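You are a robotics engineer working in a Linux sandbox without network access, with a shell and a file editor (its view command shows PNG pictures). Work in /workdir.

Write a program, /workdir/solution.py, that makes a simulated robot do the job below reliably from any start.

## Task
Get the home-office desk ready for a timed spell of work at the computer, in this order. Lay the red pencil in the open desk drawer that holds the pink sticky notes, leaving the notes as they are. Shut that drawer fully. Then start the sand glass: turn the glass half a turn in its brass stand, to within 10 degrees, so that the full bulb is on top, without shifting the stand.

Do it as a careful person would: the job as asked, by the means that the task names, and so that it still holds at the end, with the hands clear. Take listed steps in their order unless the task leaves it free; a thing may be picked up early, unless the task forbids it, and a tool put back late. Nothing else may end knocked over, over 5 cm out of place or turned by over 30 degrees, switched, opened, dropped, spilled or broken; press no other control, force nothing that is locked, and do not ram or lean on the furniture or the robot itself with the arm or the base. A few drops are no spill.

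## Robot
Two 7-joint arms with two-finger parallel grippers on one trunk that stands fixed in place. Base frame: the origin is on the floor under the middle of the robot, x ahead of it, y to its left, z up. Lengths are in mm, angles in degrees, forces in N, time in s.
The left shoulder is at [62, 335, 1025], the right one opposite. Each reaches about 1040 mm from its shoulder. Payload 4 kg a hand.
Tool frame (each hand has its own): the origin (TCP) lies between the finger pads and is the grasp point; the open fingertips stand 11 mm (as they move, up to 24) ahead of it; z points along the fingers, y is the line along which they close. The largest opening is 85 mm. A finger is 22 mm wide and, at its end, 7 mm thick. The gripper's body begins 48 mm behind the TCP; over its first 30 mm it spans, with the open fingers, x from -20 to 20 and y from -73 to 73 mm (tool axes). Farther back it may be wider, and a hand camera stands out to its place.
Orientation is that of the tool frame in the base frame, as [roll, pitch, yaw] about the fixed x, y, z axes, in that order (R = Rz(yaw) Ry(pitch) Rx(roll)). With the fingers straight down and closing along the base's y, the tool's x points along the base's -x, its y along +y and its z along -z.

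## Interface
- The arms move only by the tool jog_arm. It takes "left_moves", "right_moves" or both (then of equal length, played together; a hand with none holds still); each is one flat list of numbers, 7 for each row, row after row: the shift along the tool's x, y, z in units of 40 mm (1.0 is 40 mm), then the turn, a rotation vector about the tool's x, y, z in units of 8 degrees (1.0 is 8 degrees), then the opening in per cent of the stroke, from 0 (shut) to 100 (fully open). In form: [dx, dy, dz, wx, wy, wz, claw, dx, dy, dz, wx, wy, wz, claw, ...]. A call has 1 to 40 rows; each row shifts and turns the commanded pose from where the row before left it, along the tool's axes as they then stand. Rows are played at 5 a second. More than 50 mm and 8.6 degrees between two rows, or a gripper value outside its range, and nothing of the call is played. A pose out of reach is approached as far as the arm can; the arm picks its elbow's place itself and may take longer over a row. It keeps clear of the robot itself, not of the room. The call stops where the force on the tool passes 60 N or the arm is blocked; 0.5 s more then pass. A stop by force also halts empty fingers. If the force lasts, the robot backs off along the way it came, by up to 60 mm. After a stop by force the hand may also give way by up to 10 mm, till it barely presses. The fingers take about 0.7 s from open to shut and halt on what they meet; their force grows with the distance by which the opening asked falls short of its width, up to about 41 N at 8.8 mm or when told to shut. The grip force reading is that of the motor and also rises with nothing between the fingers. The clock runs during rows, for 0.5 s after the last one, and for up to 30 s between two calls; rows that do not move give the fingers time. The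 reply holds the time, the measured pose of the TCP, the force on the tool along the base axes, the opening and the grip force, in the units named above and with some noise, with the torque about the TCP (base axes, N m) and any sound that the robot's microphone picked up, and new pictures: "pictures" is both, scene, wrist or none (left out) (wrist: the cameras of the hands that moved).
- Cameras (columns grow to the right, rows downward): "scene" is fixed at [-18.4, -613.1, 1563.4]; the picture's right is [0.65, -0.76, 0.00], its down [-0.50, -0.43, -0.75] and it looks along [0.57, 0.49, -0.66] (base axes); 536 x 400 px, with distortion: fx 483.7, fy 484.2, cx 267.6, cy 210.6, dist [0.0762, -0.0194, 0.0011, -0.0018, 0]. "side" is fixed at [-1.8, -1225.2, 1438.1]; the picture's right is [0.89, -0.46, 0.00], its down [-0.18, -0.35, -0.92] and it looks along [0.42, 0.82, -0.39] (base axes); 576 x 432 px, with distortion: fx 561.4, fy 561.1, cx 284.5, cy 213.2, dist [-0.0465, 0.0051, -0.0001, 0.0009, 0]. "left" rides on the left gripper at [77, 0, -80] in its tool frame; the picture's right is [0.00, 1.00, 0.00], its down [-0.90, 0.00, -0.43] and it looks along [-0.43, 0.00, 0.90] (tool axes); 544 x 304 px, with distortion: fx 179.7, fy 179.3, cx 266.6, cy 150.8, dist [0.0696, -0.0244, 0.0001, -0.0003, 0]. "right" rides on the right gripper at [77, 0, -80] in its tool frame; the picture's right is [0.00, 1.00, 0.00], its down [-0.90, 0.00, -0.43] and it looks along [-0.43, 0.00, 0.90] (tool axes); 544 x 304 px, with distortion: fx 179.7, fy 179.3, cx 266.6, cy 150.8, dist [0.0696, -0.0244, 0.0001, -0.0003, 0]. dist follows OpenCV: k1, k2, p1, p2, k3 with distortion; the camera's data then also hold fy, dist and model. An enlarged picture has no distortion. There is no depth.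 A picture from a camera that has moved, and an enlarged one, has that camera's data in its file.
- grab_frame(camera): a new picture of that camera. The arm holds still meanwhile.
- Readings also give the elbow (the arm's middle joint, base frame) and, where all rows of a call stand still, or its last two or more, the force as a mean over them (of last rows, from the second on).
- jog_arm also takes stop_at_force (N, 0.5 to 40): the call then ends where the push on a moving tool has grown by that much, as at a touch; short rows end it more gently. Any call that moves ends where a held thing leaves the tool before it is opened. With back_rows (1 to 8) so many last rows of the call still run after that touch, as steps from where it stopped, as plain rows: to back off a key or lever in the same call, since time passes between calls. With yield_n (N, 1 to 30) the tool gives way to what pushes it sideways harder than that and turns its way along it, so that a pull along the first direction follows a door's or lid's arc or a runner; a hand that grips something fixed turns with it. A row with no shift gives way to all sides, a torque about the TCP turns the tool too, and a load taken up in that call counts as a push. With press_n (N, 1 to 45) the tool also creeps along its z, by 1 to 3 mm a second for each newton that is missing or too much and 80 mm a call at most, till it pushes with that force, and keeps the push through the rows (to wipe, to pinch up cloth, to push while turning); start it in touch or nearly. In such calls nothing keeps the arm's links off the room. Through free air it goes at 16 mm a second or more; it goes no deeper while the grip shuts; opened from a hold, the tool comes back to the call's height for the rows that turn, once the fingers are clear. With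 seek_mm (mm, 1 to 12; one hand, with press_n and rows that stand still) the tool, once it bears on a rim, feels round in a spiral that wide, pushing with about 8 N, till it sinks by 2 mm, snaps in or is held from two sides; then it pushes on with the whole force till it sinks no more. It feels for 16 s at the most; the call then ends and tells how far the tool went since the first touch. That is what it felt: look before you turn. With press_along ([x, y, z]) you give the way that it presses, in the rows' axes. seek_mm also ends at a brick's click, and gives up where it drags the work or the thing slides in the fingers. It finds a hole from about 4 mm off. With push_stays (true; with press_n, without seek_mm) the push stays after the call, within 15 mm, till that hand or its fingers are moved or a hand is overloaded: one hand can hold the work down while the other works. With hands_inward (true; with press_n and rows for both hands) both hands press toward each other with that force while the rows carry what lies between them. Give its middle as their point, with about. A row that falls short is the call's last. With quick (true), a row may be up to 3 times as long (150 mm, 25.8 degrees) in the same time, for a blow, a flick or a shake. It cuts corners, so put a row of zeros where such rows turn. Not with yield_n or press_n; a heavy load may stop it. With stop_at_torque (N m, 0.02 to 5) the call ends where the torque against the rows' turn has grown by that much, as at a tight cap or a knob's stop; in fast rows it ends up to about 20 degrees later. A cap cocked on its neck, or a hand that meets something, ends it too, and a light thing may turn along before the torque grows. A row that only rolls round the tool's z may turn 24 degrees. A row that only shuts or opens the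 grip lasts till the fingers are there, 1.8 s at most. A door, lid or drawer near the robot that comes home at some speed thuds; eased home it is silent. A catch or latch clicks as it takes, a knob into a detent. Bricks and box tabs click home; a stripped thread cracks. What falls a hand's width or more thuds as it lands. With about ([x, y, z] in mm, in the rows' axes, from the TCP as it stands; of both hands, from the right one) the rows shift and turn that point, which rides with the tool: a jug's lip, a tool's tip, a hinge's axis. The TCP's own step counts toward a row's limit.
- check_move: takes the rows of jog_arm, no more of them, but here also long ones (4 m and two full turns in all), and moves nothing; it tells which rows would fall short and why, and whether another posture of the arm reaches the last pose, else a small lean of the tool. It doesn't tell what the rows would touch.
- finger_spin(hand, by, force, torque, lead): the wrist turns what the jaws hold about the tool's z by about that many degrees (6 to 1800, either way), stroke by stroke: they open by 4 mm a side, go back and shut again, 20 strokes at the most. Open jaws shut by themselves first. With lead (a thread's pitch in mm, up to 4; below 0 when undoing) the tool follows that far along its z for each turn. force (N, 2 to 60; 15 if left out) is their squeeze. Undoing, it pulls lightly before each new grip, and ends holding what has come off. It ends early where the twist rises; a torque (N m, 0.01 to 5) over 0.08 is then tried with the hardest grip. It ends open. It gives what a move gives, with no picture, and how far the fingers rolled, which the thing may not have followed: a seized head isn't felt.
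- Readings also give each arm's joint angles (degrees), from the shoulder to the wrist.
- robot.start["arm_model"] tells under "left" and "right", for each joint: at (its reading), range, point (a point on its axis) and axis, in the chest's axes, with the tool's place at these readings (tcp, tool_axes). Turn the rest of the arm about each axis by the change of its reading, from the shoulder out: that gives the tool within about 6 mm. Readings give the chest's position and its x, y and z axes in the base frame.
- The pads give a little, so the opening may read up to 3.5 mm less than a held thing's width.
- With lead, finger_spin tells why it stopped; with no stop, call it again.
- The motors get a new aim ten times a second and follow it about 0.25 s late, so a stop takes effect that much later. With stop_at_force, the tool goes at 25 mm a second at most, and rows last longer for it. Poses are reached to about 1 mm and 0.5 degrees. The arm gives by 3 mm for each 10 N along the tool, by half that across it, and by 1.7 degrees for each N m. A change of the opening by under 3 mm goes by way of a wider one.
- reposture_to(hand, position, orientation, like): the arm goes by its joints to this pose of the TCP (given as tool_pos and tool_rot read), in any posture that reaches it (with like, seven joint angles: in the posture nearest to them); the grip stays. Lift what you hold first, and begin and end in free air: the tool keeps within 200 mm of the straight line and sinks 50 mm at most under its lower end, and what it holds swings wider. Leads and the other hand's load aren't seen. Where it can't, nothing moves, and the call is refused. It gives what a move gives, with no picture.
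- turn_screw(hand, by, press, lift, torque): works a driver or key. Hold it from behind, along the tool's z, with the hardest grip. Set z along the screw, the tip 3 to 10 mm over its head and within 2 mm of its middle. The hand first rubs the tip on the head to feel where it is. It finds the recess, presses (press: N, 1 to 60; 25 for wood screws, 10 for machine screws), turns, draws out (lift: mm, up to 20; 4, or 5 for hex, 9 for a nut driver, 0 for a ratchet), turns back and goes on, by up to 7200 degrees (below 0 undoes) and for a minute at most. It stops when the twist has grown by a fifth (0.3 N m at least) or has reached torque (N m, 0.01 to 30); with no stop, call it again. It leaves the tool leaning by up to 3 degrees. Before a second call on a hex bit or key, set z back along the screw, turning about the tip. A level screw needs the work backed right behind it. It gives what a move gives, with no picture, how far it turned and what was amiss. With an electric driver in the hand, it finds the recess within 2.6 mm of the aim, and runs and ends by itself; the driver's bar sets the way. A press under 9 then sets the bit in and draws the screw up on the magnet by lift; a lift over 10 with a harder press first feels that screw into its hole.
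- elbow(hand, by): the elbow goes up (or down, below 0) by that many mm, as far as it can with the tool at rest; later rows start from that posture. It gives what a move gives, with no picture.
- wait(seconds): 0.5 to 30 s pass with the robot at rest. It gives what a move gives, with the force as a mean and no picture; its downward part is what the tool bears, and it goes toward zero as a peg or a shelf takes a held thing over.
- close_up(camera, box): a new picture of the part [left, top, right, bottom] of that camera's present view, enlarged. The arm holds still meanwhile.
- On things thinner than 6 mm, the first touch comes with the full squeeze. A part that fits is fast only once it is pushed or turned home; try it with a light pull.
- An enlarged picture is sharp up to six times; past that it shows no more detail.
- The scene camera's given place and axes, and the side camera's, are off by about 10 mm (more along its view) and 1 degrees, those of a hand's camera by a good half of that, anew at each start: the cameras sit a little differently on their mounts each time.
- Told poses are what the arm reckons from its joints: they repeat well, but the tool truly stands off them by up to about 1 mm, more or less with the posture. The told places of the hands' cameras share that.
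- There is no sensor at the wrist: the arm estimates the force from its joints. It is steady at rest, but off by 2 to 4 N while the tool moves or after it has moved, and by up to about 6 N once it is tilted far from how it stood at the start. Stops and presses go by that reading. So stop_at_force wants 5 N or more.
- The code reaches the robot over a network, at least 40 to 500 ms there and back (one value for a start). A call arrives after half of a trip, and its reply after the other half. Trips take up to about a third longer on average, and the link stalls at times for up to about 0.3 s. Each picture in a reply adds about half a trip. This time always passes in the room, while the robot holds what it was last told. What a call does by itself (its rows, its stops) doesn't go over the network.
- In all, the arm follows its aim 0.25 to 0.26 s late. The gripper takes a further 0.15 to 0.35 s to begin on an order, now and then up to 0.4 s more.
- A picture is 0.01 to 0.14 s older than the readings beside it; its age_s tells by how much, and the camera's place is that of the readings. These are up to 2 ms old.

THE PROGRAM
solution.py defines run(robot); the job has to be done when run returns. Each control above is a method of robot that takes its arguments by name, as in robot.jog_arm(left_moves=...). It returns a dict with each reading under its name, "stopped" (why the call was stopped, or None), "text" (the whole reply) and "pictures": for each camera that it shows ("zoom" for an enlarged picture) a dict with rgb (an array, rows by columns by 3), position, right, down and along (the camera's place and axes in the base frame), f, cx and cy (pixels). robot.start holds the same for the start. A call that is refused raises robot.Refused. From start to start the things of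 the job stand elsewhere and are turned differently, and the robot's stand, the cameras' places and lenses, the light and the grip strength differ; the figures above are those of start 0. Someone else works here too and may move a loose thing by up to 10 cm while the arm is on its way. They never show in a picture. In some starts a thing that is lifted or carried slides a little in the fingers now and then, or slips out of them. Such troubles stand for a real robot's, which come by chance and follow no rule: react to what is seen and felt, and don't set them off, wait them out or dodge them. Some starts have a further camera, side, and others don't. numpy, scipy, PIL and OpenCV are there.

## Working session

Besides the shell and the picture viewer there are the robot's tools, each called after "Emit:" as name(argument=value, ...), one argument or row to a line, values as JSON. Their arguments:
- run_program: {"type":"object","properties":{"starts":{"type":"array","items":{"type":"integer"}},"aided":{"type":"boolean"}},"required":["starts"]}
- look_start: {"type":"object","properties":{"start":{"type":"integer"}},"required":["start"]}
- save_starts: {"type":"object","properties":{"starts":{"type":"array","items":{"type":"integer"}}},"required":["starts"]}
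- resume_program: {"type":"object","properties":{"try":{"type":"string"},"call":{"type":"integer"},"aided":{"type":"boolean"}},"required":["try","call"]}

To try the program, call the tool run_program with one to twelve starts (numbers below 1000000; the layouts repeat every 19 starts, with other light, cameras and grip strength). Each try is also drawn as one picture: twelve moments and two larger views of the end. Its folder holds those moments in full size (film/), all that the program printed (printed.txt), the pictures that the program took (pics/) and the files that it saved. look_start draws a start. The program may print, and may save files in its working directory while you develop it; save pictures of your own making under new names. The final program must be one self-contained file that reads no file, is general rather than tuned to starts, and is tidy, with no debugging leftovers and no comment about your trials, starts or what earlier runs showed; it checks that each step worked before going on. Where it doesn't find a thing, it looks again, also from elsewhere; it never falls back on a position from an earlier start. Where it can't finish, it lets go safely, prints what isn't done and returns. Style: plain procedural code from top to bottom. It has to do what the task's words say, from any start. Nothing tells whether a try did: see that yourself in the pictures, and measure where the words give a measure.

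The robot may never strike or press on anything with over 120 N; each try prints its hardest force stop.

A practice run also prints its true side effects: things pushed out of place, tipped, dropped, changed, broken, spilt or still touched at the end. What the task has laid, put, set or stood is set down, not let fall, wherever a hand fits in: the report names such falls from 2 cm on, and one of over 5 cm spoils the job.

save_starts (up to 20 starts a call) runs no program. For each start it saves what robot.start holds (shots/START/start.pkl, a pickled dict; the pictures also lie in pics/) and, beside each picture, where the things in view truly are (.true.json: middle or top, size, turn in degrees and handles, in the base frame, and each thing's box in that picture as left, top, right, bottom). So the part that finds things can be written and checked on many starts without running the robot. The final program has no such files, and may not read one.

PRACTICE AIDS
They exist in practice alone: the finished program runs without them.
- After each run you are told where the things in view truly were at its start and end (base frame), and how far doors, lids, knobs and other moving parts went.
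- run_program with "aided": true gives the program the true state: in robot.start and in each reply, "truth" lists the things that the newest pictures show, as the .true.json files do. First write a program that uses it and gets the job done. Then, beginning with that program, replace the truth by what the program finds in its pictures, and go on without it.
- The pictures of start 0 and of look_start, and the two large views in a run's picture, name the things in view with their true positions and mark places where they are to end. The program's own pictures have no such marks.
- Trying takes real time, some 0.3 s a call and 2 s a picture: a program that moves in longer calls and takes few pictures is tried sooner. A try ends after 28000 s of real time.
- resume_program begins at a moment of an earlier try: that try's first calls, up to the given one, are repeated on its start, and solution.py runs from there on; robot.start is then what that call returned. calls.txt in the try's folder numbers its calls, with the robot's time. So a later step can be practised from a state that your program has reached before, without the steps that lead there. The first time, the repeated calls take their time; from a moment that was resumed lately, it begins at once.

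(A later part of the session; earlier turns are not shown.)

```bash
    """Brings an arm, elbow up and camera outward, to a raised place in a base frame direction."""
    first_axis = state['robot'].start['arm_model'][hand]['axis'][0][2]
    for distance, height in ((340, 1110), (400, 1150), (300, 1180)):
        position = shoulder_in_base(hand) + about_z(direction) @ [distance, 0, 0]
        position[2] = height
        turn = Rotation.from_matrix(aim(direction, 10)).as_euler('xyz', degrees=True)
        try:
            reply = call('reposture_to', hand=hand, position=position.tolist(),
                         orientation=turn.tolist(),
                         like=[float(direction * first_axis), 5, 0, 90, 0, 75, 0])
        except state['robot'].Refused:
            print('   reposture refused', hand, direction)  # DBG
            continue
        if not reply['stopped']:
            return
    raise RuntimeError('the %s arm cannot take its working posture' % hand)


def work_with(hand, base_point):
    """Sets the other arm aside and turns this one toward a point."""
    other = 'left' if hand == 'right' else 'right'
    take_posture(other, 45 if other == 'left' else -45)
    take_posture(hand, bearing(base_point - shoulder_in_base(hand)))
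    state['hand'] = hand


# ---------------------------------------------------------------- cameras

def prepared(picture, camera):
    """A picture with its colours scaled so that the white furniture comes out as 1."""
    rgb = gaussian_filter(picture['rgb'].astype(np.float32), (0.7, 0.7, 0))
    grey = rgb.mean(axis=2)
    rgb /= np.median(rgb[grey >= np.percentile(grey, 85)], axis=0) + 1
    return {**picture, 'camera': camera, 'colour': rgb, 'grey': rgb.mean(axis=2),
            'fy': picture.get('fy', picture['f']),
            'dist': np.array(picture.get('dist', np.zeros(5)), float)}


def camera_pose(picture, desk=None, mount=None):
    """The camera's place and axes in the desk frame, with the error of its mount taken out."""
    origin, desk_axes = frame_of(state['desk'] if desk is None else desk)
    if mount is None:
        mount = state['mounts'].get(picture['camera'], np.zeros(6))
    axes = desk_axes.T @ np.column_stack([picture['right'], picture['down'], picture['along']])
    position = desk_axes.T @ (picture['position'] - origin) + axes @ mount[:3]
    return position, axes @ Rotation.from_rotvec(mount[3:], degrees=True).as_matrix()


def project(picture, points, camera=None):
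    """The pixels of points, and whether each is in the picture and not behind an open finger."""
    position, axes = camera or camera_pose(picture)
    local = (points - position) @ axes
    x, y = np.moveaxis(local[..., :2] / np.maximum(local[..., 2:], 1), -1, 0)
    k1, k2, p1, p2 = picture['dist'][:4]
    square = np.minimum(x * x + y * y, 3)
    scale = 1 + k1 * square + k2 * square * square
    u = picture['cx'] + picture['f'] * (x * scale + 2 * p1 * x * y + p2 * (square + 2 * x * x))
    v = picture['cy'] + picture['fy'] * (y * scale + p1 * (square + 2 * y * y) + 2 * p2 * x * y)
    height, width = picture['grey'].shape
    seen = (square < 2.2) & (u > 5) & (u < width - 6) & (v > 5) & (v < height - 6)
    if picture['camera'] in ('left', 'right'):
        seen &= (y < 0.1) | ((y < 0.68) & (np.abs(x) < 0.27))
    return np.stack([u, v], axis=-1), seen


def rays(picture, pixels):
    """The camera's place and the directions in which it sees these pixels."""
    lens = np.array([[picture['f'], 0, picture['cx']], [0, picture['fy'], picture['cy']],
                     [0, 0, 1]])
    flat = cv2.undistortPoints(np.asarray(pixels, float).reshape(-1, 1, 2), lens, picture['dist'])
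    position, axes = camera_pose(picture)
    return position, np.c_[flat[:, 0], np.ones(len(flat))] @ axes.T


def on_level(picture, pixels, level):
    position, directions = rays(picture, pixels)
    return position + directions * (level - position[2]) / np.minimum(directions[:, 2:], -1e-3)


def sample(image, pixels):
    return map_coordinates(image, [pixels[..., 1], pixels[..., 0]], order=1, mode='nearest')


def blobs(mask, least):
    """The pixels of each connected patch of a mask."""
    _, labels, stats, _ = cv2.connectedComponentsWithStats(mask.astype(np.uint8))
    return [np.argwhere(labels == label)[:, ::-1]
            for label in np.flatnonzero(stats[:, cv2.CC_STAT_AREA] >= least) if label]


def snapshot(around=None):
    """A picture from the hand's camera; enlarged round the given points, if there are any."""
    hand = state['hand']
    picture = prepared(call('grab_frame', camera=hand)['pictures'][hand], hand)
    if around is None:
        return picture
    pixels = project(picture, around)[0]
    limit = np.array(picture['grey'].shape[::-1])
    low = np.clip(pixels.min(axis=0) - 18, 0, limit - 60)
    high = np.clip(pixels.max(axis=0) + 18, low + 60, limit)
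    reply = call('close_up', camera=hand, box=[int(edge) for edge in (*low, *high)])
    return prepared(reply['pictures']['zoom'], hand)


def go_to_view(target, distance, heading, lean):
    """Aims the hand's camera at a target, from as near that stand as reach and room allow."""
    axes = aim(heading, lean)
    position = np.array(target, float) - axes @ (CAMERA_PLACE + distance * CAMERA_ALONG)
    for _ in range(80):
        offset = wrist_offset((position, axes))
        length = np.linalg.norm(offset)
        if length > WRIST_FAR - 25:
            position -= 8 * offset / length
        elif length < WRIST_NEAR + 30:
            position += 8 * offset / length
        elif clearance([(position, axes)], STROKE) < 30:
            position += [-3, 0, 8]
        else:
            break
    travel((position, axes), STROKE)


def best_along(image, pixels, normals, reach, taps):
    """Searches across a line for the best match of a profile given as (offset, weight) taps.
    Returns the matched pixels and their strength, which is 0 where there is no peak."""
    steps = np.arange(-reach, reach + 0.1, 0.2)
    response = sum(weight * sample(image, pixels[:, None] + normals[:, None]
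                                   * (steps + np.reshape(offset, (-1, 1)))[..., None])
                   for offset, weight in taps)
    best = response.argmax(axis=1)
    inner = (best > 0) & (best < len(steps) - 1)
    return pixels + normals * steps[best, None], response.max(axis=1) * inner


def image_normals(picture, points, tangents, camera):
    along = project(picture, points + tangents, camera)[0] - project(picture, points, camera)[0]
    return along[:, ::-1] * [-1, 1] / (np.linalg.norm(along, axis=1, keepdims=True) + 1e-9)


def sampled_lines(lines):
    """Points and unit tangents along lines given as (start, end, number of points)."""
    points = np.vstack([np.linspace(start, end, count) for start, end, count in lines])
    tangents = np.vstack([[np.subtract(end, start)] * count for start, end, count in lines])
    return points, tangents / np.linalg.norm(tangents, axis=1, keepdims=True)


# ---------------------------------------------------------------- finding the desk

def pink_pads(picture):
    """The outlines, in the desk frame, of the patches that may be pads of pink notes."""
    red, green, blue = np.moveaxis(picture['colour'], 2, 0)
    mask = (red > 1.22 * green) & (blue > 1.03 * green) & (green > 0.35)
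    mask = cv2.morphologyEx(mask.astype(np.uint8), cv2.MORPH_OPEN, np.ones((3, 3), np.uint8))
    pads = [on_level(picture, pixels, PAD_TOP) for pixels in blobs(mask, 30)]
    return [pad for pad in pads if 45 < np.ptp(pad[:, :2], axis=0).max() < 2.6 * PAD_SIDE]


def desk_edges(opening):
    """Points on the furniture's white edges, their tangents, and the way out of the white."""
    edges = [((-opening, -135, 713.7), (-opening, 135, 713.7), 24, (-1, 0, 0)),
             ((35 - opening, 136, 702.5), (-12, 136, 702.5), 14, (0, 1, 0)),
             ((35 - opening, -136, 702.5), (-12, -136, 702.5), 14, (0, -1, 0)),
             ((0, 172, DESK_TOP), (0, 150, DESK_TOP), 4, (-1, 0, 0)),
             ((0, -165, DESK_TOP), (0, -350, DESK_TOP), 18, (-1, 0, 0)),
             ((12, 177, DESK_TOP), (280, 177, DESK_TOP), 22, (0, 1, 0)),
             ((-90, 198.6, 893.7), (260, 198.6, 893.7), 22, (0, 0.7, -0.7))]
    points, tangents = sampled_lines([edge[:3] for edge in edges])
    return points, tangents, np.vstack([[edge[3]] * edge[2] for edge in edges])


def stands_out(camera_place, points, outward):
    """Whether an edge is seen against the darker room rather than against its own side."""
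    return ((camera_place - points) * outward).sum(axis=-1) < -10


def edge_score(pictures, origins, yaw, opening):
    """How well the furniture's edges match the pictures, for several desk origins at once."""
    points, _, outward = desk_edges(opening)
    score = np.zeros(len(origins))
    for picture in pictures:
        position, axes = camera_pose(picture, (0, 0, yaw))
        placed = points + (origins @ about_z(yaw))[:, None]
        inner, inner_seen = project(picture, placed - 7 * outward, (position, axes))
        outer, outer_seen = project(picture, placed + 10 * outward, (position, axes))
        contrast = sample(picture['grey'], inner) - sample(picture['grey'], outer)
        seen = inner_seen & outer_seen & stands_out(position, placed, outward)
        score += (np.clip(contrast / 0.3, -0.5, 1) * seen).sum(axis=1)
    return score


def guess_desk(pictures):
    """Searches round the pink notes for the open drawer; returns (score, desk)."""
    origin, axes = frame_of(state['desk'])
    spots = np.array([origin + axes @ pad.mean(axis=0)
                      for picture in pictures for pad in pink_pads(picture)])
    if len(spots) == 0:
        return 0, None
    neighbours = np.linalg.norm(spots[:, None] - spots, axis=2) < 130
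    notes = spots[neighbours[neighbours.sum(axis=1).argmax()]].mean(axis=0) * [1, 1, 0]
    opening = state['desk'][3]
    grid = np.array(list(product(range(-60, 161, 10), range(-100, 101, 10), [0])))
    best = 0, None
    for yaw in bearing(notes) + np.arange(-90, 90, 3):
        origins = notes + grid @ about_z(yaw).T
        scores = edge_score(pictures, origins, yaw, opening)
        if scores.max() > best[0]:
            best = scores.max(), np.array([*origins[scores.argmax(), :2], yaw, opening])
    return best


def fit_desk(pictures):
    """Fits the desk, the drawer's opening and the hand camera's mount to the white edges.
    Returns the share of the edge points in view that agree with the fit."""
    origin, axes = frame_of(state['desk'])
    yaw, front = state['desk'][2], origin - state['desk'][3] * axes[:, 0]
    opening = max(range(100, 325, 3), key=lambda opening: edge_score(
        pictures, (front + opening * axes[:, 0])[None], yaw, opening)[0])
    first = np.r_[(front + opening * axes[:, 0])[:2], yaw, opening, np.zeros(6)]
    spread = np.array([30, 30, 5, 30, 4, 4, 9, 0.6, 0.6, 0.6])

    def misfit(values, matches):
        points = desk_edges(values[3])[0]
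        parts = [((project(picture, points[used], camera_pose(picture, values[:4], values[4:]))[0]
                   - pixels) * normals).sum(axis=1) for picture, used, pixels, normals in matches]
        return np.r_[np.concatenate(parts) / 0.5, (values - first) / spread]

    values = first
    for reach in (12, 7, 4, 2.4):
        points, tangents, outward = desk_edges(values[3])
        matches, in_view = [], 0
        for picture in pictures:
            camera = camera_pose(picture, values[:4], values[4:])
            pixels, seen = project(picture, points, camera)
            normals = image_normals(picture, points, tangents, camera)
            outside = project(picture, points + outward, camera)[0] - pixels
            normals *= np.sign((outside * normals).sum(axis=1, keepdims=True))
            pixels, strength = best_along(picture['grey'], pixels, normals, reach,
                                          [(-0.7, 1), (0.7, -1)])
            seen &= stands_out(camera[0], points, outward)
            used = seen & (strength > 0.04)
            in_view += seen.sum()
            matches.append((picture, used, pixels[used], normals[used]))
        fit = least_squares(misfit, values, args=(matches,), loss='soft_l1', max_nfev=30)
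        values = fit.x
    state['desk'], state['mounts'][state['hand']] = values[:4], values[4:]
    return (np.abs(fit.fun[:-len(values)]) < 2).sum() / max(in_view, 120)


def find_desk():
    """Finds the desk roughly, looking round if need be, and picks the arm to work with."""
    pictures = [prepared(picture, name)
                for name, picture in state['robot'].start['pictures'].items()]
    score, desk = guess_desk(pictures)
    for hand, direction in (('right', 25), ('left', -25), ('right', -15), ('left', 15)):
        if score > 45:
            break
        place = shoulder_in_base(hand) + about_z(direction) @ [430, 0, 60]
        work_with(hand, place)
        move([(place, aim(direction, 25))], STROKE)
        pictures += [snapshot(), prepared(call('grab_frame', camera='scene')['pictures']['scene'],
                                          'scene')]
        score, desk = guess_desk(pictures)
    if score <= 45:
        raise RuntimeError('the open drawer with the pink notes was not found')
    state['desk'] = desk
    print('rough desk', desk.round(1), 'score', round(score))  # DBG
    hand = min(('left', 'right'), key=lambda hand: np.linalg.norm(shoulder(hand) - [350, 60, 900]))
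    work_with(hand, frame_of(desk)[0])


def survey_desk():
    """Measures the desk and the notes from several sides; returns the pictures."""
    pictures = []
    for extra in (0, 40):
        middle = bearing(-shoulder()) / 2
        for target, distance, heading, lean in (((-100, 0, 720), 300, middle + 45, 25),
                                                ((-100, 0, 720), 300, middle - 45, 25),
                                                ((-40, -20, 700), 300, middle, 48),
                                                ((70, -80, 750), 300, 0, 28),
                                                ((330, 30, 860), 400, 0, 70)):
            go_to_view(target, distance + extra, heading + extra / 4, lean)
            pictures.append(snapshot())
        agreement = fit_desk(pictures)
        print('desk', state['desk'].round(1), 'mount', state['mounts'][state['hand']].round(2), 'agree', round(agreement, 2))  # DBG
        pads = [pad for picture in pictures for pad in pink_pads(picture)
                if abs(pad[:, 1].mean()) < 122 and -state['desk'][3] < pad[:, 0].mean() < 110]
        if agreement > 0.6 and pads:
            for number, pad in enumerate(pads):
                low, high = np.percentile(pad, [0.5, 99.5], axis=0)
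                state['things']['notes %d' % number] = block(
                    low[0], max(high[0], low[0] + PAD_SIDE), low[1], high[1], PAD_TOP)
            return pictures
    raise RuntimeError('the desk and its drawer could not be measured')


# ---------------------------------------------------------------- finding the sand glass

def brass(picture):
    _, green, blue = np.moveaxis(picture['colour'], 2, 0)
    return (green - blue) / (green + blue + 0.17)


def glass_rods(glass):
    """Points and tangents of the brass rods of a sand glass given as (x, y, yaw, turn)."""
    turning = sampled_lines([((0, ROD_SIDE, 14), (0, ROD_SIDE, 116), 16),
                             ((0, ROD_SIDE, -14), (0, ROD_SIDE, -116), 16),
                             ((0, 9, BAR_REACH), (0, 34, BAR_REACH), 8),
                             ((0, 9, -BAR_REACH), (0, 34, -BAR_REACH), 8)])
    fixed = sampled_lines([((0, 64, 0), (0, 76, 0), 4)])
    turn = Rotation.from_euler('y', -glass[3], degrees=True).as_matrix()
    points, tangents = (np.vstack([moved @ turn.T, still]) @ about_z(glass[2]).T
                        for moved, still in zip(turning, fixed))
    return points + [glass[0], glass[1], AXLE_HEIGHT], tangents


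def guess_glass(pictures, xs, ys, yaw, turns):
    """The place and turn, of those offered, at which the frame's rods best match the brass."""
    places = np.array(list(product(xs, ys, [0])), float)
    scores = np.zeros((len(turns), len(places)))
    for picture in pictures:
        thin = cv2.morphologyEx(brass(picture), cv2.MORPH_TOPHAT, np.ones((15, 15), np.uint8))
        thin = gaussian_filter(np.minimum(thin, 0.2), 1.2)
        for row, turn in enumerate(turns):
            pixels, seen = project(picture, glass_rods((0, 0, yaw, turn))[0] + places[:, None])
            scores[row] += (sample(thin, pixels) * seen).sum(axis=1)
    row, place = np.unravel_index(scores.argmax(), scores.shape)
    return np.array([*places[place, :2], yaw, turns[row]])


def fit_glass(pictures, first):
    """Refines a sand glass on its rods; returns it with the share of rod points that agree."""
    def misfit(glass, matches):
        points = glass_rods(glass)[0]
        parts = [((project(picture, points[used])[0] - pixels) * normals).sum(axis=1)
                 for picture, used, pixels, normals in matches]
        return np.r_[np.concatenate(parts) / 0.6, (glass - first) / [20, 20, 5, 10]]

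    glass, images = first, [brass(picture) for picture in pictures]
    for reach in (7, 4, 2.4):
        points, tangents = glass_rods(glass)
        matches, in_view = [], 0
        for picture, image in zip(pictures, images):
            camera = camera_pose(picture)
            pixels, seen = project(picture, points, camera)
            normals = image_normals(picture, points, tangents, camera)
            radius = ROD_RADIUS * picture['f'] / ((points - camera[0]) @ camera[1][:, 2])
            taps = [(radius * part, 0.2) for part in (-0.75, -0.4, 0, 0.4, 0.75)]
            taps += [(side * (radius * 1.3 + 0.8), -0.5) for side in (-1, 1)]
            pixels, strength = best_along(image, pixels, normals, reach, taps)
            used = seen & (strength > 0.035)
            in_view += seen.sum()
            matches.append((picture, used, pixels[used], normals[used]))
        fit = least_squares(misfit, glass, args=(matches,), loss='soft_l1', max_nfev=30)
        glass = fit.x
    return glass, (np.abs(fit.fun[:-len(glass)]) < 2).sum() / max(in_view, 30)


def note_glass(glass, pictures):
    """Keeps the sand glass, and the plant that is seen beside it, as obstacles."""
    state['glass'] = glass
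    things = state['things']
    things.pop('unseen corner', None)
    things['glass'] = block(glass[0] - 32, glass[0] + 32, glass[1] - 32, glass[1] + 104, 1030)
    things['glass foot'] = column(glass[0], glass[1] + 12, 52, 765)
    spots = []
    for picture in pictures:
        red, green, blue = np.moveaxis(gaussian_filter(picture['colour'], (1.5, 1.5, 0)), 2, 0)
        leaves = (green > 1.1 * red + 0.008) & (green > 1.04 * blue + 0.004)
        for pixels in blobs(leaves, 60):
            patch = on_level(picture, pixels, 838)
            middle = patch.mean(axis=0)
            if (np.linalg.norm(middle[:2] - glass[:2]) < 220 and middle[1] < 177
                    and 45 < np.ptp(patch[:, 1]) < 110 and project(picture, middle)[1]):
                spots.append(middle)
    if spots:
        x, y, _ = np.median(spots, axis=0)
        things['plant'] = column(x, y, 42, 870)
    print('plant rel', [(s[:2] - glass[:2]).round().tolist() for s in spots])  # DBG


def spot_glass(pictures):
    """Searches the back of the desk for the sand glass, from other stands too if need be."""
    for heading in (None, 25, -25, 0):
        if heading is not None:
            go_to_view((330, 30, 880), 380, heading, 75)
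            pictures = pictures + [snapshot()]
        turn = state['glass'][3] if 'glass' in state else 0
        glass = guess_glass(pictures, range(150, 470, 3), range(-200, 170, 3), 0, [turn])
        glass, agreement = fit_glass(pictures, glass)
        print('spot glass', glass.round(1), round(agreement, 2))  # DBG
        if agreement > 0.4:
            note_glass(glass, pictures)
            return
    raise RuntimeError('the sand glass was not found')


def measure_glass():
    """Looks closely at the sand glass from three sides; returns (x, y, yaw, turn)."""
    for attempt in range(3):
        x, y, yaw, turn = state['glass']
        pictures = []
        for heading, lean in ((30, 82), (-22, 68), (0, 55)):
            go_to_view((x, y + 20, 915), 285 + 20 * attempt, yaw + heading, lean)
            pictures.append(snapshot(glass_rods(state['glass'])[0]))
        near = np.arange(-12, 13, 3)
        glass = guess_glass(pictures, x + near, y + near, yaw, turn + np.arange(-80, 81, 2))
        glass, agreement = fit_glass(pictures, glass)
        o, a = frame_of(state['desk']); print('glass', glass.round(1), round(agreement, 2), 'base', (o + a @ [*glass[:2], 0]).round(1), 'true', state.get('truth', {}).get('sand glass frame', {}).get('now'), state.get('truth', {}).get('sand glass frame', {}).get('centre'))  # DBG
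        if agreement > 0.5:
            note_glass(glass, pictures)
            return glass
        go_to_view((330, 30, 880), 400, 0, 70)
        spot_glass([snapshot()])
    raise RuntimeError('the sand glass could not be measured')


# ---------------------------------------------------------------- finding the pencil

def red_patches(picture):
    red, green, blue = np.moveaxis(picture['colour'], 2, 0)
    redness = (red - green - 1.5 * np.abs(green - blue)) / (red + green + 0.2)
    return blobs(redness > 0.14, 15)


def level_under(point):
    """The height of what a thing at this place would lie on, as seen from above; else None."""
    x, y = point[:2]
    keyboard = np.array(obstacles()['keyboard'])
    if (np.abs(point[:2] - keyboard[:2]) < keyboard[3:5]).all():
        return keyboard[2] + keyboard[5]
    if (-2 < x < 490 and -900 < y < 179) or (-600 < x < 0 and -900 < y < -398):
        return DESK_TOP
    return None


def in_drawer(point):
    return 25 - state['desk'][3] < point[0] < 110 and abs(point[1]) < 125


def pencil_in(pictures):
    """The longest thin red thing in the pictures: its middle, direction, length and the level
    that it lies on; None if there is none."""
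    found = []
    for picture in pictures:
        for pixels in red_patches(picture):
            centre = pixels.mean(axis=0)
            level = level_under(on_level(picture, centre, DESK_TOP)[0])
            if level is None and in_drawer(on_level(picture, centre, DRAWER_FLOOR)[0]):
                level = DRAWER_FLOOR
            if level is None:
                continue
            points = on_level(picture, pixels, level + PENCIL_RADIUS)
            middle = points.mean(axis=0)
            axes = np.linalg.svd(points - middle, full_matrices=False)[2]
            along, across = axes[:2] @ (points - middle).T
            if 35 < np.ptp(along) < 1.25 * PENCIL_RED and across.std() < 5:
                found.append({'middle': middle + axes[0] * (along.max() + along.min()) / 2,
                              'direction': axes[0], 'length': np.ptp(along), 'level': level})
    return max(found, key=lambda pencil: pencil['length'], default=None)


def search_pencil(pictures=()):
    """Finds the pencil, looking from more places while it is missing or partly hidden."""
    pencil = pencil_in(pictures)
    for target, heading, lean in (((110, -30, 750), 0, 35), ((-60, -20, 680), 0, 45),
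                                  ((110, -250, 750), -20, 35), ((230, 40, 750), 20, 45),
                                  ((-100, 0, 680), 40, 25), ((60, -480, 750), -40, 50)):
        if pencil and pencil['length'] > 0.85 * PENCIL_RED:
            break
        go_to_view(target, 300, heading, lean)
        pictures = [*pictures, snapshot()]
        pencil = pencil_in(pictures)
    if pencil is None:
        raise RuntimeError('the red pencil was not found')
    return pencil


# ---------------------------------------------------------------- step 1: the pencil

def plan_grasp(pencil):
    """The best grasp as a dict with its pose, the pose above it and its lean; else None.
    The hand leans along the pencil, so that it can later reach under the desk's edge."""
    best = None
    skip = ('notes',) if pencil['level'] == DRAWER_FLOOR else ('desk',)
    outward = bearing(pencil['middle'] - shoulder())
    for way, lean, tilt, off in product((1, -1), (15, 22, 30), (0, 3, -3, 6, -6),
                                        (0, 15, -15, 30, -30)):
        heading = bearing(way * pencil['direction'])
        cost = 0.1 * (lean - 15) + 0.6 * abs(tilt) + 0.07 * abs(off)
        if abs(wrapped(heading - outward)) > 115 or (best and 12 - cost <= best['merit']):
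            continue
        spot = pencil['middle'] + off * pencil['direction']
        pose = standing_on(spot, pencil['level'], aim(heading, lean, tilt), PICK_GAP)
        above = shifted(pose, 35 * UP - 35 * pose[1][:, 2])
        if not in_reach([pose, above]):
            continue
        room = clearance([above, shifted(pose, 14 * UP), shifted(pose, UP)], PICK_GAP, skip)
        rating = merit([pose, above], room, 12) - cost
        if room > 3 and (best is None or rating > best['merit']):
            best = {'pose': pose, 'above': above, 'lean': lean, 'merit': rating}
            best['dbg'] = (round(heading), lean, tilt, off, round(room, 1), round(stretch([pose, above])))  # DBG
    return best


def plan_rake(pencil):
    """Where no grasp fits: the poses between which two fingertips slide the pencil sideways
    to a place where one does; else None."""
    sideways = np.cross(pencil['direction'], UP)
    for distance, way, slant in product((40, 70, 100, 130, 160), (1, -1), (0, 25, -25)):
        slide = distance * way * about_z(slant) @ sideways
        moved = {**pencil, 'middle': pencil['middle'] + slide}
        swept = np.array([pencil_outline(pencil['middle'] + part * slide, pencil['direction'])
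                          for part in (0.25, 0.5, 0.75, 1)])
        if (not (moved['middle'][0] > 40 and moved['middle'][1] < 140)
                or distance_to_obstacles(swept[..., :3], PENCIL_RADIUS, ('desk',)) < 4):
            continue
        grasp = plan_grasp(moved)
        if grasp is None or grasp['merit'] < 6:
            continue
        for lean, behind in product((15, 25, 35, 42), (22, 14)):
            axes = aim(bearing(-way * sideways), lean)
            start = standing_on(pencil['middle'] - behind * way * sideways, DESK_TOP, axes,
                                RAKE_GAP)
            end = shifted(start, slide + (behind - 11) * way * sideways)
            poses = [shifted(start, 40 * UP), shifted(start, UP), shifted(end, UP)]
            if in_reach(poses) and clearance(poses, RAKE_GAP, ('desk',)) > 3:
                return start, end
    return None


def rake(start, end):
    height = touch_down_from(start, RAKE_GAP)
    if abs(height) < 3.5:
        lift = (height + 1.2) * UP
        move([shifted(start, lift), shifted(end, lift)], RAKE_GAP, step=6)
    back = (start[0] - end[0]) / np.linalg.norm(start[0] - end[0])
    move([shifted(tool_pose(), 12 * back + 6 * UP), shifted(tool_pose(), 12 * back + 50 * UP)],
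         RAKE_GAP, step=15)


def touch_down_from(pose, gap):
    move([shifted(pose, 14 * UP)], gap, step=20)
    return touch_down(pose, gap)


def holds_pencil():
    return 3.0 < finger_gap() < 11.0


def grasp_pencil(pencil, grasp):
    """Closes the fingers on the pencil and lifts it; returns its middle and direction in tool
    axes, or None if it is not held."""
    pose = grasp['pose']
    if pencil['level'] > DESK_TOP:      # on the keys, which must not be pressed
        move([shifted(pose, 14 * UP), shifted(pose, 0.5 * UP)], PICK_GAP, step=8)
        height = 0
    else:
        height = touch_down_from(pose, PICK_GAP)
    print('  touch at', round(height, 1))  # DBG
    load = None
    if height < 3.5 or pencil['level'] == DRAWER_FLOOR:
        set_fingers(0)
        print('  gap', finger_gap())  # DBG
        position, axes = tool_pose()
        if holds_pencil():
            middle = axes.T @ (pencil['middle'] - position)
            load = middle * [1, 0, 1], axes.T @ pencil['direction']
        else:
            set_fingers(PICK_GAP)
    gap = PICK_GAP if load is None else 0
    move([shifted(tool_pose(), 25 * UP)], gap, step=12)
    return load if load is not None and holds_pencil() else None


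def pick_up_pencil(pencil):
    """Returns the pencil's place in the hand and the hand's lean, or None if no grasp fits.
    A last look from just above catches a pencil that has been moved meanwhile."""
    for _ in range(12):
        grasp = plan_grasp(pencil)
        o, a = frame_of(state['desk']); print('pencil', pencil['middle'].round(1), 'base', (o + a @ pencil['middle']).round(1), round(bearing(a @ pencil['direction']), 1), round(pencil['length']), grasp and grasp['dbg'])  # DBG
        stroke = plan_rake(pencil) if not grasp and pencil['level'] == DESK_TOP else None
        if not grasp and not stroke:
            return None
        travel(grasp['above'] if grasp else shifted(stroke[0], 40 * UP),
               PICK_GAP if grasp else RAKE_GAP)
        raise_elbow()
        planned, pencil = pencil, pencil_in([snapshot()])
        if pencil is None or pencil['length'] < (0.85 if grasp else 0.25) * PENCIL_RED:
            pencil = search_pencil()
            continue
        offset = pencil['middle'] - planned['middle']
        sideways = np.linalg.norm(np.cross(offset, planned['direction']))
        askew = np.linalg.norm(np.cross(pencil['direction'], planned['direction']))
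        if sideways > 6 or askew > 0.07 or (grasp and np.linalg.norm(offset) > 12):
            pencil = pencil if pencil['length'] > 0.85 * PENCIL_RED else search_pencil()
            continue
        if stroke:
            print('  rake', stroke[0][0].round(), stroke[1][0].round())  # DBG
            rake(*stroke)
        else:
            print('  seen', (o + a @ pencil['middle']).round(1), round(bearing(a @ pencil['direction']), 1), round(pencil['length']))  # DBG
            grasp = {**grasp, 'pose': shifted(grasp['pose'], offset * [1, 1, 0])}
            load = grasp_pencil(pencil, grasp)
            if load is not None:
                return load, grasp['lean']
            move([shifted(tool_pose(), 30 * UP)], PICK_GAP)
        pencil = search_pencil()
    raise RuntimeError('the pencil could not be picked up')


def pencil_pose(load, axes, x, y, z):
    """The tool's pose that brings the held pencil's middle to a point."""
    return np.array([x, y, z], float) - axes @ load[0], axes


def plan_laying(load, lean):
    """The poses that lay the pencil along the drawer beside the notes. The opening is shorter
    than the pencil, so it goes in askew and is straightened under the desk's edge."""
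    front = 28 - state['desk'][3]
    spots = []
    for inset, y, tilt in product((102, 114, 128, 145), range(-100, 101, 3),
                                  (0, -8, 8, -14, 14, -20, 20, -25, 25)):
        position, axes = pencil_pose(load, aim(0, lean, tilt), front + inset, y, 0)
        position[2] = DRAWER_FLOOR + tip_extent(axes, -UP, 2 * PENCIL_RADIUS)
        pose = position, axes
        if in_reach([pose]):
            room = clearance([shifted(pose, UP)], RELEASE_GAP, load=load)
            if room > 3:
                rating = merit([pose], room, 12) - 0.12 * abs(tilt) - 0.03 * inset
                spots.append((rating, inset, y, tilt, pose))
    for _, inset, y, tilt, pose in sorted(spots, key=lambda spot: -spot[0])[:40]:
        ways = []
        for swing, inward, height in product((38, -38, 55, -55), (0.2, 0.5), (692, 675)):
            axes = aim(swing, lean, tilt)
            entry = pencil_pose(load, axes, front / 2, inward * y, height)
            poses = [shifted(entry, (785 - height) * UP), entry, shifted(pose, 22 * UP)]
            if in_reach(poses):
                room = clearance(poses, 2 * PENCIL_RADIUS, load=load)
                ways.append((merit(poses, room, 12) - 0.02 * abs(swing), room, poses))
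                ways[-1] += ((swing, inward, height),)  # DBG
        _, room, poses = max(ways, key=lambda way: way[0], default=(0, 0, None))[:3]
        if room > 6:
            print('  lay', inset, y, tilt, 'room', round(clearance([shifted(pose, UP)], RELEASE_GAP, load=load), 1), 'way', round(room, 1), max(ways, key=lambda way: way[0])[3])  # DBG
            return poses + [pose]
    raise RuntimeError('there is no free place for the pencil in the drawer')


def look_at_load(load):
    """Corrects the pencil's place in the hand by where its end is seen."""
    middle, direction = load[0], load[1] * np.sign(load[1][0])
    picture = snapshot()
    position, axes = tool_pose()
    for pixels in sorted(red_patches(picture), key=len, reverse=True)[:1]:
        place, directions = rays(picture, pixels)
        place, directions = axes.T @ (place - position), directions @ axes
        normal = np.cross(direction, [0, 1, 0])
        points = place + directions * ((middle - place) @ normal / (directions @ normal))[:, None]
        slide = np.percentile((points - middle) @ direction, 99.7) - PENCIL_RED / 2
        print('  slide', round(slide, 1))  # DBG
        if abs(slide) < 45 and abs(np.median(points[:, 1])) < 10:
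            middle = middle + slide * direction
    return middle, direction


def carry_to_drawer(load, lean):
    """Carries the pencil into the drawer and sets it down; False if it is lost on the way."""
    state['load'] = load
    poses = plan_laying(load, lean)
    travel(poses[0], 0, load, step=25)
    for _ in range(3):
        if not holds_pencil():
            return False
        load = state['load'] = look_at_load(load)
        above, entry, low, pose = plan_laying(load, lean)
        travel(above, 0, load, step=25)
        stopped = move([entry, low], 0, step=10, stop_at_force=9)
        if not holds_pencil():
            return False
        if not stopped and is_at(low, 3):
            height = touch_down(pose, 0)
            print('  laid at', round(height, 1), finger_gap())  # DBG
            if height < 7:
                move([shifted(tool_pose(), UP)], 0)
                set_fingers(RELEASE_GAP)
                state['load'] = None
                move([shifted(tool_pose(), 30 * UP), shifted(pose, [-15, 0, 135])], RELEASE_GAP,
                     step=20)
                return True
            move([low], 0, step=10)
        move([entry, above] if tool_pose()[0][2] < entry[0][2] + 2 else [above], 0, step=10)
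    raise RuntimeError('the pencil does not go into the drawer')


def lay_pencil(pictures):
    pencil = search_pencil(pictures)
    for _ in range(6):
        held = pick_up_pencil(pencil)
        if held is None and pencil['level'] != DRAWER_FLOOR:
            raise RuntimeError('the pencil lies where the hand cannot grasp it')
        laid = held is None or carry_to_drawer(*held)
        state['load'] = None
        if not laid:
            print('The pencil has slipped from the fingers; looking for it.')
            move([shifted(tool_pose(), max(800 - tool_pose()[0][2], 20) * UP)], RELEASE_GAP)
        go_to_view((-60, -50, 660), 300, 0, 45)
        pencil = search_pencil([snapshot()])
        print('after laying', pencil)  # DBG
        if laid and pencil['level'] == DRAWER_FLOOR:
            return
    raise RuntimeError('the pencil is not in the drawer')


# ---------------------------------------------------------------- step 2: the drawer

def pushing_pose(x, y, heading, lean):
    """The pose whose shut fingertips reach just to x, at the height of the drawer's front."""
    axes = aim(heading, lean)
    position = np.array([0, y, 682.0]) - TIP * axes[:, 2]
    position[0] = x - tip_extent(axes, np.array([1.0, 0, 0]), 0)
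    return position, axes


def plan_push():
    """Ways to push the drawer home, best first, each as (y, heading, first lean, last lean)."""
    front = -state['desk'][3]
    ways = []
    for y, heading, first, last in product((0, 45, -45, 80, -80), (0, 20, -20, -35, 35),
                                           (4, 14, 25), (25, 35)):
        start = pushing_pose(front - 18, y, heading, first)
        poses = [shifted(start, 70 * UP), start, pushing_pose(-1, y, heading, last)]
        if in_reach(poses):
            room = clearance(poses, 0, ('drawer', 'notes'))
            if room > 8 and clearance(poses[:2], 0) > 8:
                cost = 0.05 * abs(y) + 0.1 * abs(heading) + 0.05 * (first + last)
                ways.append((merit(poses, room, 15) - cost, (y, heading, first, last)))
    return [way for _, way in sorted(ways, reverse=True)]


def shut_drawer():
    for attempt in range(3):
        front = -state['desk'][3]
        for y, heading, first, last in plan_push()[:12]:
            start = pushing_pose(front - 18, y, heading, first)
            travel(shifted(start, 70 * UP), 0)
            raise_elbow()
            near, end = (pushing_pose(x, y, heading, last) for x in (-10, 10))
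            if arm_can_follow([start, near, end], 0):
                break
        else:
            raise RuntimeError('the front of the drawer is out of reach')
        print('push', y, heading, first, last)  # DBG
        move([start], 0, step=20)
        if front < -20:
            move([near], 0, step=6, stop_at_force=20 + 8 * attempt)
        move([end], 0, step=1.5, stop_at_force=12 + 8 * attempt)
        position, axes = tool_pose()
        reached = position[0] + tip_extent(axes, np.array([1.0, 0, 0]), 0)
        print('  reached', round(reached, 1), state['readings'][state['hand'] + '_contact_force'])  # DBG
        state['desk'][3] = max(-reached, 0)
        move([shifted((position, axes), [-30, 0, 0]), shifted((position, axes), [-40, 0, 110])],
             0, step=20)
        go_to_view((-30, 0, 720), 260, 0, 20)
        if reached > -3.5 and not pink_pads(snapshot()):
            return
    raise RuntimeError('the drawer does not shut')


# ---------------------------------------------------------------- step 3: the sand glass

def spoke(glass, turn):
    """For a turn of the glass: the axle's point in the glass's neck and the unit vectors to the
    empty bulb, along that bulb's travel and along the axle."""
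    axes = about_z(glass[2])
    sine, cosine = np.sin(np.radians(turn)), np.cos(np.radians(turn))
    return (np.array([glass[0], glass[1], AXLE_HEIGHT]), axes @ [-sine, 0, cosine],
            axes @ [-cosine, 0, -sine], axes[:, 1])


def on_bar(glass, turn, axes):
    """The pose with the underside of the shut fingertips on the frame's cross bar. The bar
    slides toward the tips at first, so that it is drawn along and never wedged."""
    neck, outward, _, axle = spoke(glass, turn)
    overlap = np.interp(turn, [-5, 30], [23, 15])
    slant = 7 * abs(axle @ axes[:, 0])
    contact = [-HALF_FINGER - ROD_RADIUS - slant, 0, TIP - overlap]
    return neck + BAR_REACH * outward + ROD_SIDE / 2 * axle - axes @ contact, axes


def on_bulb(glass, turn, axes):
    """The pose with the shut fingertips against the back of the empty bulb."""
    neck, outward, onward, axle = spoke(glass, turn)
    proud = tip_extent(axes, onward, 0) - TIP * onward @ axes[:, 2]
    tip = neck + BULB_REACH * outward - (BULB_RADIUS + proud) * onward
    return tip - TIP * axes[:, 2], axes


def plan_stroke(glass, pose_at, first, last, leans):
    """The poses of a stroke round the axle, with the hand held as clear of things as can be."""
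    best = None
    for heading, lean in product(range(-32, 33, 4), leans):
        axes = aim(glass[2] + heading, lean)
        poses = [pose_at(glass, turn, axes) for turn in np.linspace(first, last, 7)]
        if in_reach(poses):
            room = clearance(poses, 0, ('glass',))
            rating = merit(poses, room, 22) - 0.15 * abs(heading) - 0.2 * abs(lean - leans[0])
            if room > 4 and (best is None or rating > best[0]):
                best = rating, axes
                dbg = heading, lean, round(room, 1), round(stretch(poses))  # DBG
    if best is None:
        raise RuntimeError('the sand glass is out of reach')
    print('  stroke', pose_at.__name__, round(first), round(last), dbg)  # DBG
    count = int((last - first) / 3) + 2
    return [pose_at(glass, turn, best[1]) for turn in np.linspace(first, last, count)]


def play_stroke(poses, away):
    """Plays a stroke slowly, once the arm is known to follow it, then lifts off along away."""
    if not arm_can_follow([*poses[::6], poses[-1]], 0):
        raise RuntimeError('the arm cannot follow the turn of the sand glass')
    move([poses[0]], 0, step=8)
    move(poses[1:-4], 0, step=8)
    move(poses[-4:], 0, step=2.5)
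    move([shifted(tool_pose(), away)], 0, step=12)


def draw_bar_forward(glass):
    """Hooks the upper cross bar and draws it forward and down, to near level."""
    poses = plan_stroke(glass, on_bar, glass[3] - 6, 78, (55, 60, 64, 68, 72))
    over = shifted(poses[0], 30 * UP)
    travel(shifted(over, -90 * about_z(glass[2])[:, 0]), 0)
    raise_elbow()
    move([over], 0, step=20)
    play_stroke(poses, 45 * UP)
    return 78


def push_bulb_home(glass, turn, goal):
    """Presses the empty bulb on down and under the axle."""
    poses = plan_stroke(glass, on_bulb, turn - 9, goal, (55, 50, 45, 60, 65))
    _, outward, onward, _ = spoke(glass, turn)
    ready = shifted(poses[0], -15 * onward)
    if turn > 100:
        travel(shifted(ready, -70 * poses[0][1][:, 2]), 0)
    move([ready], 0, step=15)
    raise_elbow()
    play_stroke(poses, -25 * about_z(glass[2])[:, 0])
    move([shifted(tool_pose(), -90 * poses[0][1][:, 2])], 0, step=20)


def turn_glass():
    glass = before = measure_glass()
    goal = TURN_GOAL
    for _ in range(4):
        turn = draw_bar_forward(glass) if glass[3] < 60 else glass[3]
        push_bulb_home(glass, turn, goal)
        state['glass'] = np.r_[glass[:3], goal]
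        glass = measure_glass()
        if glass[3] > 172.5:
            shift = np.linalg.norm(glass[:2] - before[:2])
            print('The glass is turned by %.0f degrees; its stand is %.0f mm from where it was.'
                  % (glass[3], shift))
            return
        if glass[3] > 160:
            goal += TURN_GOAL - glass[3]
    raise RuntimeError('the sand glass does not turn all the way')


# ---------------------------------------------------------------- the job

def let_go():
    """Sets down what the hand still holds, if there is something under it, and lifts it clear."""
    if state['load'] is not None and holds_pencil():
        position, axes = tool_pose()
        level = DESK_TOP if level_under(position) and position[2] > DESK_TOP else DRAWER_FLOOR
        touch_down(standing_on(position, level, axes, 0), 0)
        set_fingers(RELEASE_GAP)
    position, axes = tool_pose()
    move([(position - 60 * axes[:, 2] + 40 * UP, axes)], max(finger_gap(), 0), stop_at_force=15)


def run(robot):
    state.clear()
    state.update(robot=robot, readings=robot.start, hand='right', load=None, mounts={},
                 desk=np.array([0, 0, 0, 200.0]),
                 things={'unseen corner': block(230, 490, -150, 198, 1030)})
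    to_do = ['lay the pencil in the drawer', 'shut the drawer', 'turn the sand glass']
    try:
        find_desk()
        pictures = survey_desk()
        spot_glass(pictures[-2:])
        lay_pencil(pictures)
        to_do.pop(0)
        shut_drawer()
        to_do.pop(0)
        turn_glass()
        print('Done: the pencil is in the drawer, the drawer is shut and the sand glass runs.')
    except (RuntimeError, robot.Refused) as trouble:
        print('Stopped: %s. Not done: %s.' % (trouble, '; '.join(to_do)))
        let_go()
E
cat > offline.py <<'E'
import pickle,json,sys,time,types,numpy as np
import src
from src import *
np.set_printoptions(precision=1,suppress=True,linewidth=150)
def truth(s):
    import glob
    T={}
    for f in glob.glob(f'shots/{s}/pics/*.true.json'):
        for t in json.load(open(f))['things']: T[t['name']]=t
    d=T['left desk drawer']; ex=-np.array(d['axis']); ex/=np.linalg.norm(ex)
    o=np.array(d['centre'])+32*ex
    return T,np.array([o[0],o[1],bearing(ex),200.])
def init(s):
    st=pickle.load(open(f'shots/{s}/start.pkl','rb'))
    state.clear(); state.update(robot=types.SimpleNamespace(start=st),readings=st,hand='right',load=None,mounts={},desk=np.array([0,0,0,200.]),things={})
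    return st
if __name__=='__main__':
    for s in map(int,sys.argv[1:]):
        st=init(s); t=time.time()
        pics=[prepared(p,n) for n,p in st['pictures'].items() if n!='side']
        sc,d=guess_desk(pics); T,td=truth(s)
        print(s,[len(pink_pads(p)) for p in pics],round(sc),d-td,round(time.time()-t,1))
E
python3 offline.py $(seq 0 18)
```

```text
0 [2, 2, 2] 98 [-13.7  -1.5   0.2   0. ] 3.7
1 [2, 2, 2] 72 [ 1.9 -4.6  0.1  0. ] 3.8
2 [2, 2, 2] 62 [-5.9 -2.7 -1.9  0. ] 3.5
3 [2, 2, 1] 88 [-11.2   5.3   2.8   0. ] 3.1
4 [2, 2, 1] 39 [ -40.2 -170.1  -84.2    0. ] 3.8
5 [1, 2, 2] 73 [-9.   6.9  0.6  0. ] 3.9
6 [2, 2, 2] 126 [0.4 1.9 0.  0. ] 4.0
7 [2, 2, 2] 64 [-12.4 -18.6  -5.    0. ] 3.3
8 [2, 2, 2] 50 [-67.8  79.9  99.1   0. ] 3.5
9 [2, 2, 2] 108 [6.1 0.2 1.3 0. ] 3.5
10 [2, 2, 2] 76 [ 7.4 26.1 -0.7  0. ] 3.3
11 [2, 2, 2] 67 [-14.3  10.3  -0.9   0. ] 3.5
12 [2, 2, 2] 94 [-0.4 -2.9  1.2  0. ] 3.6
13 [2, 2, 2] 97 [ 5.1 -3.8  2.   0. ] 3.7
14 [2, 2, 2] 67 [2.  1.4 0.5 0. ] 3.8
15 [2, 2, 2] 85 [49.1  1.8  0.   0. ] 3.5
16 [2, 2, 2] 68 [-22.3  -3.1  -3.3   0. ] 3.3
17 [2, 2, 2] 71 [ -5.5 -23.6  -1.4   0. ] 3.1
18 [2, 2, 2] 64 [-85.5 -28.5  -4.3   0. ] 3.7
```

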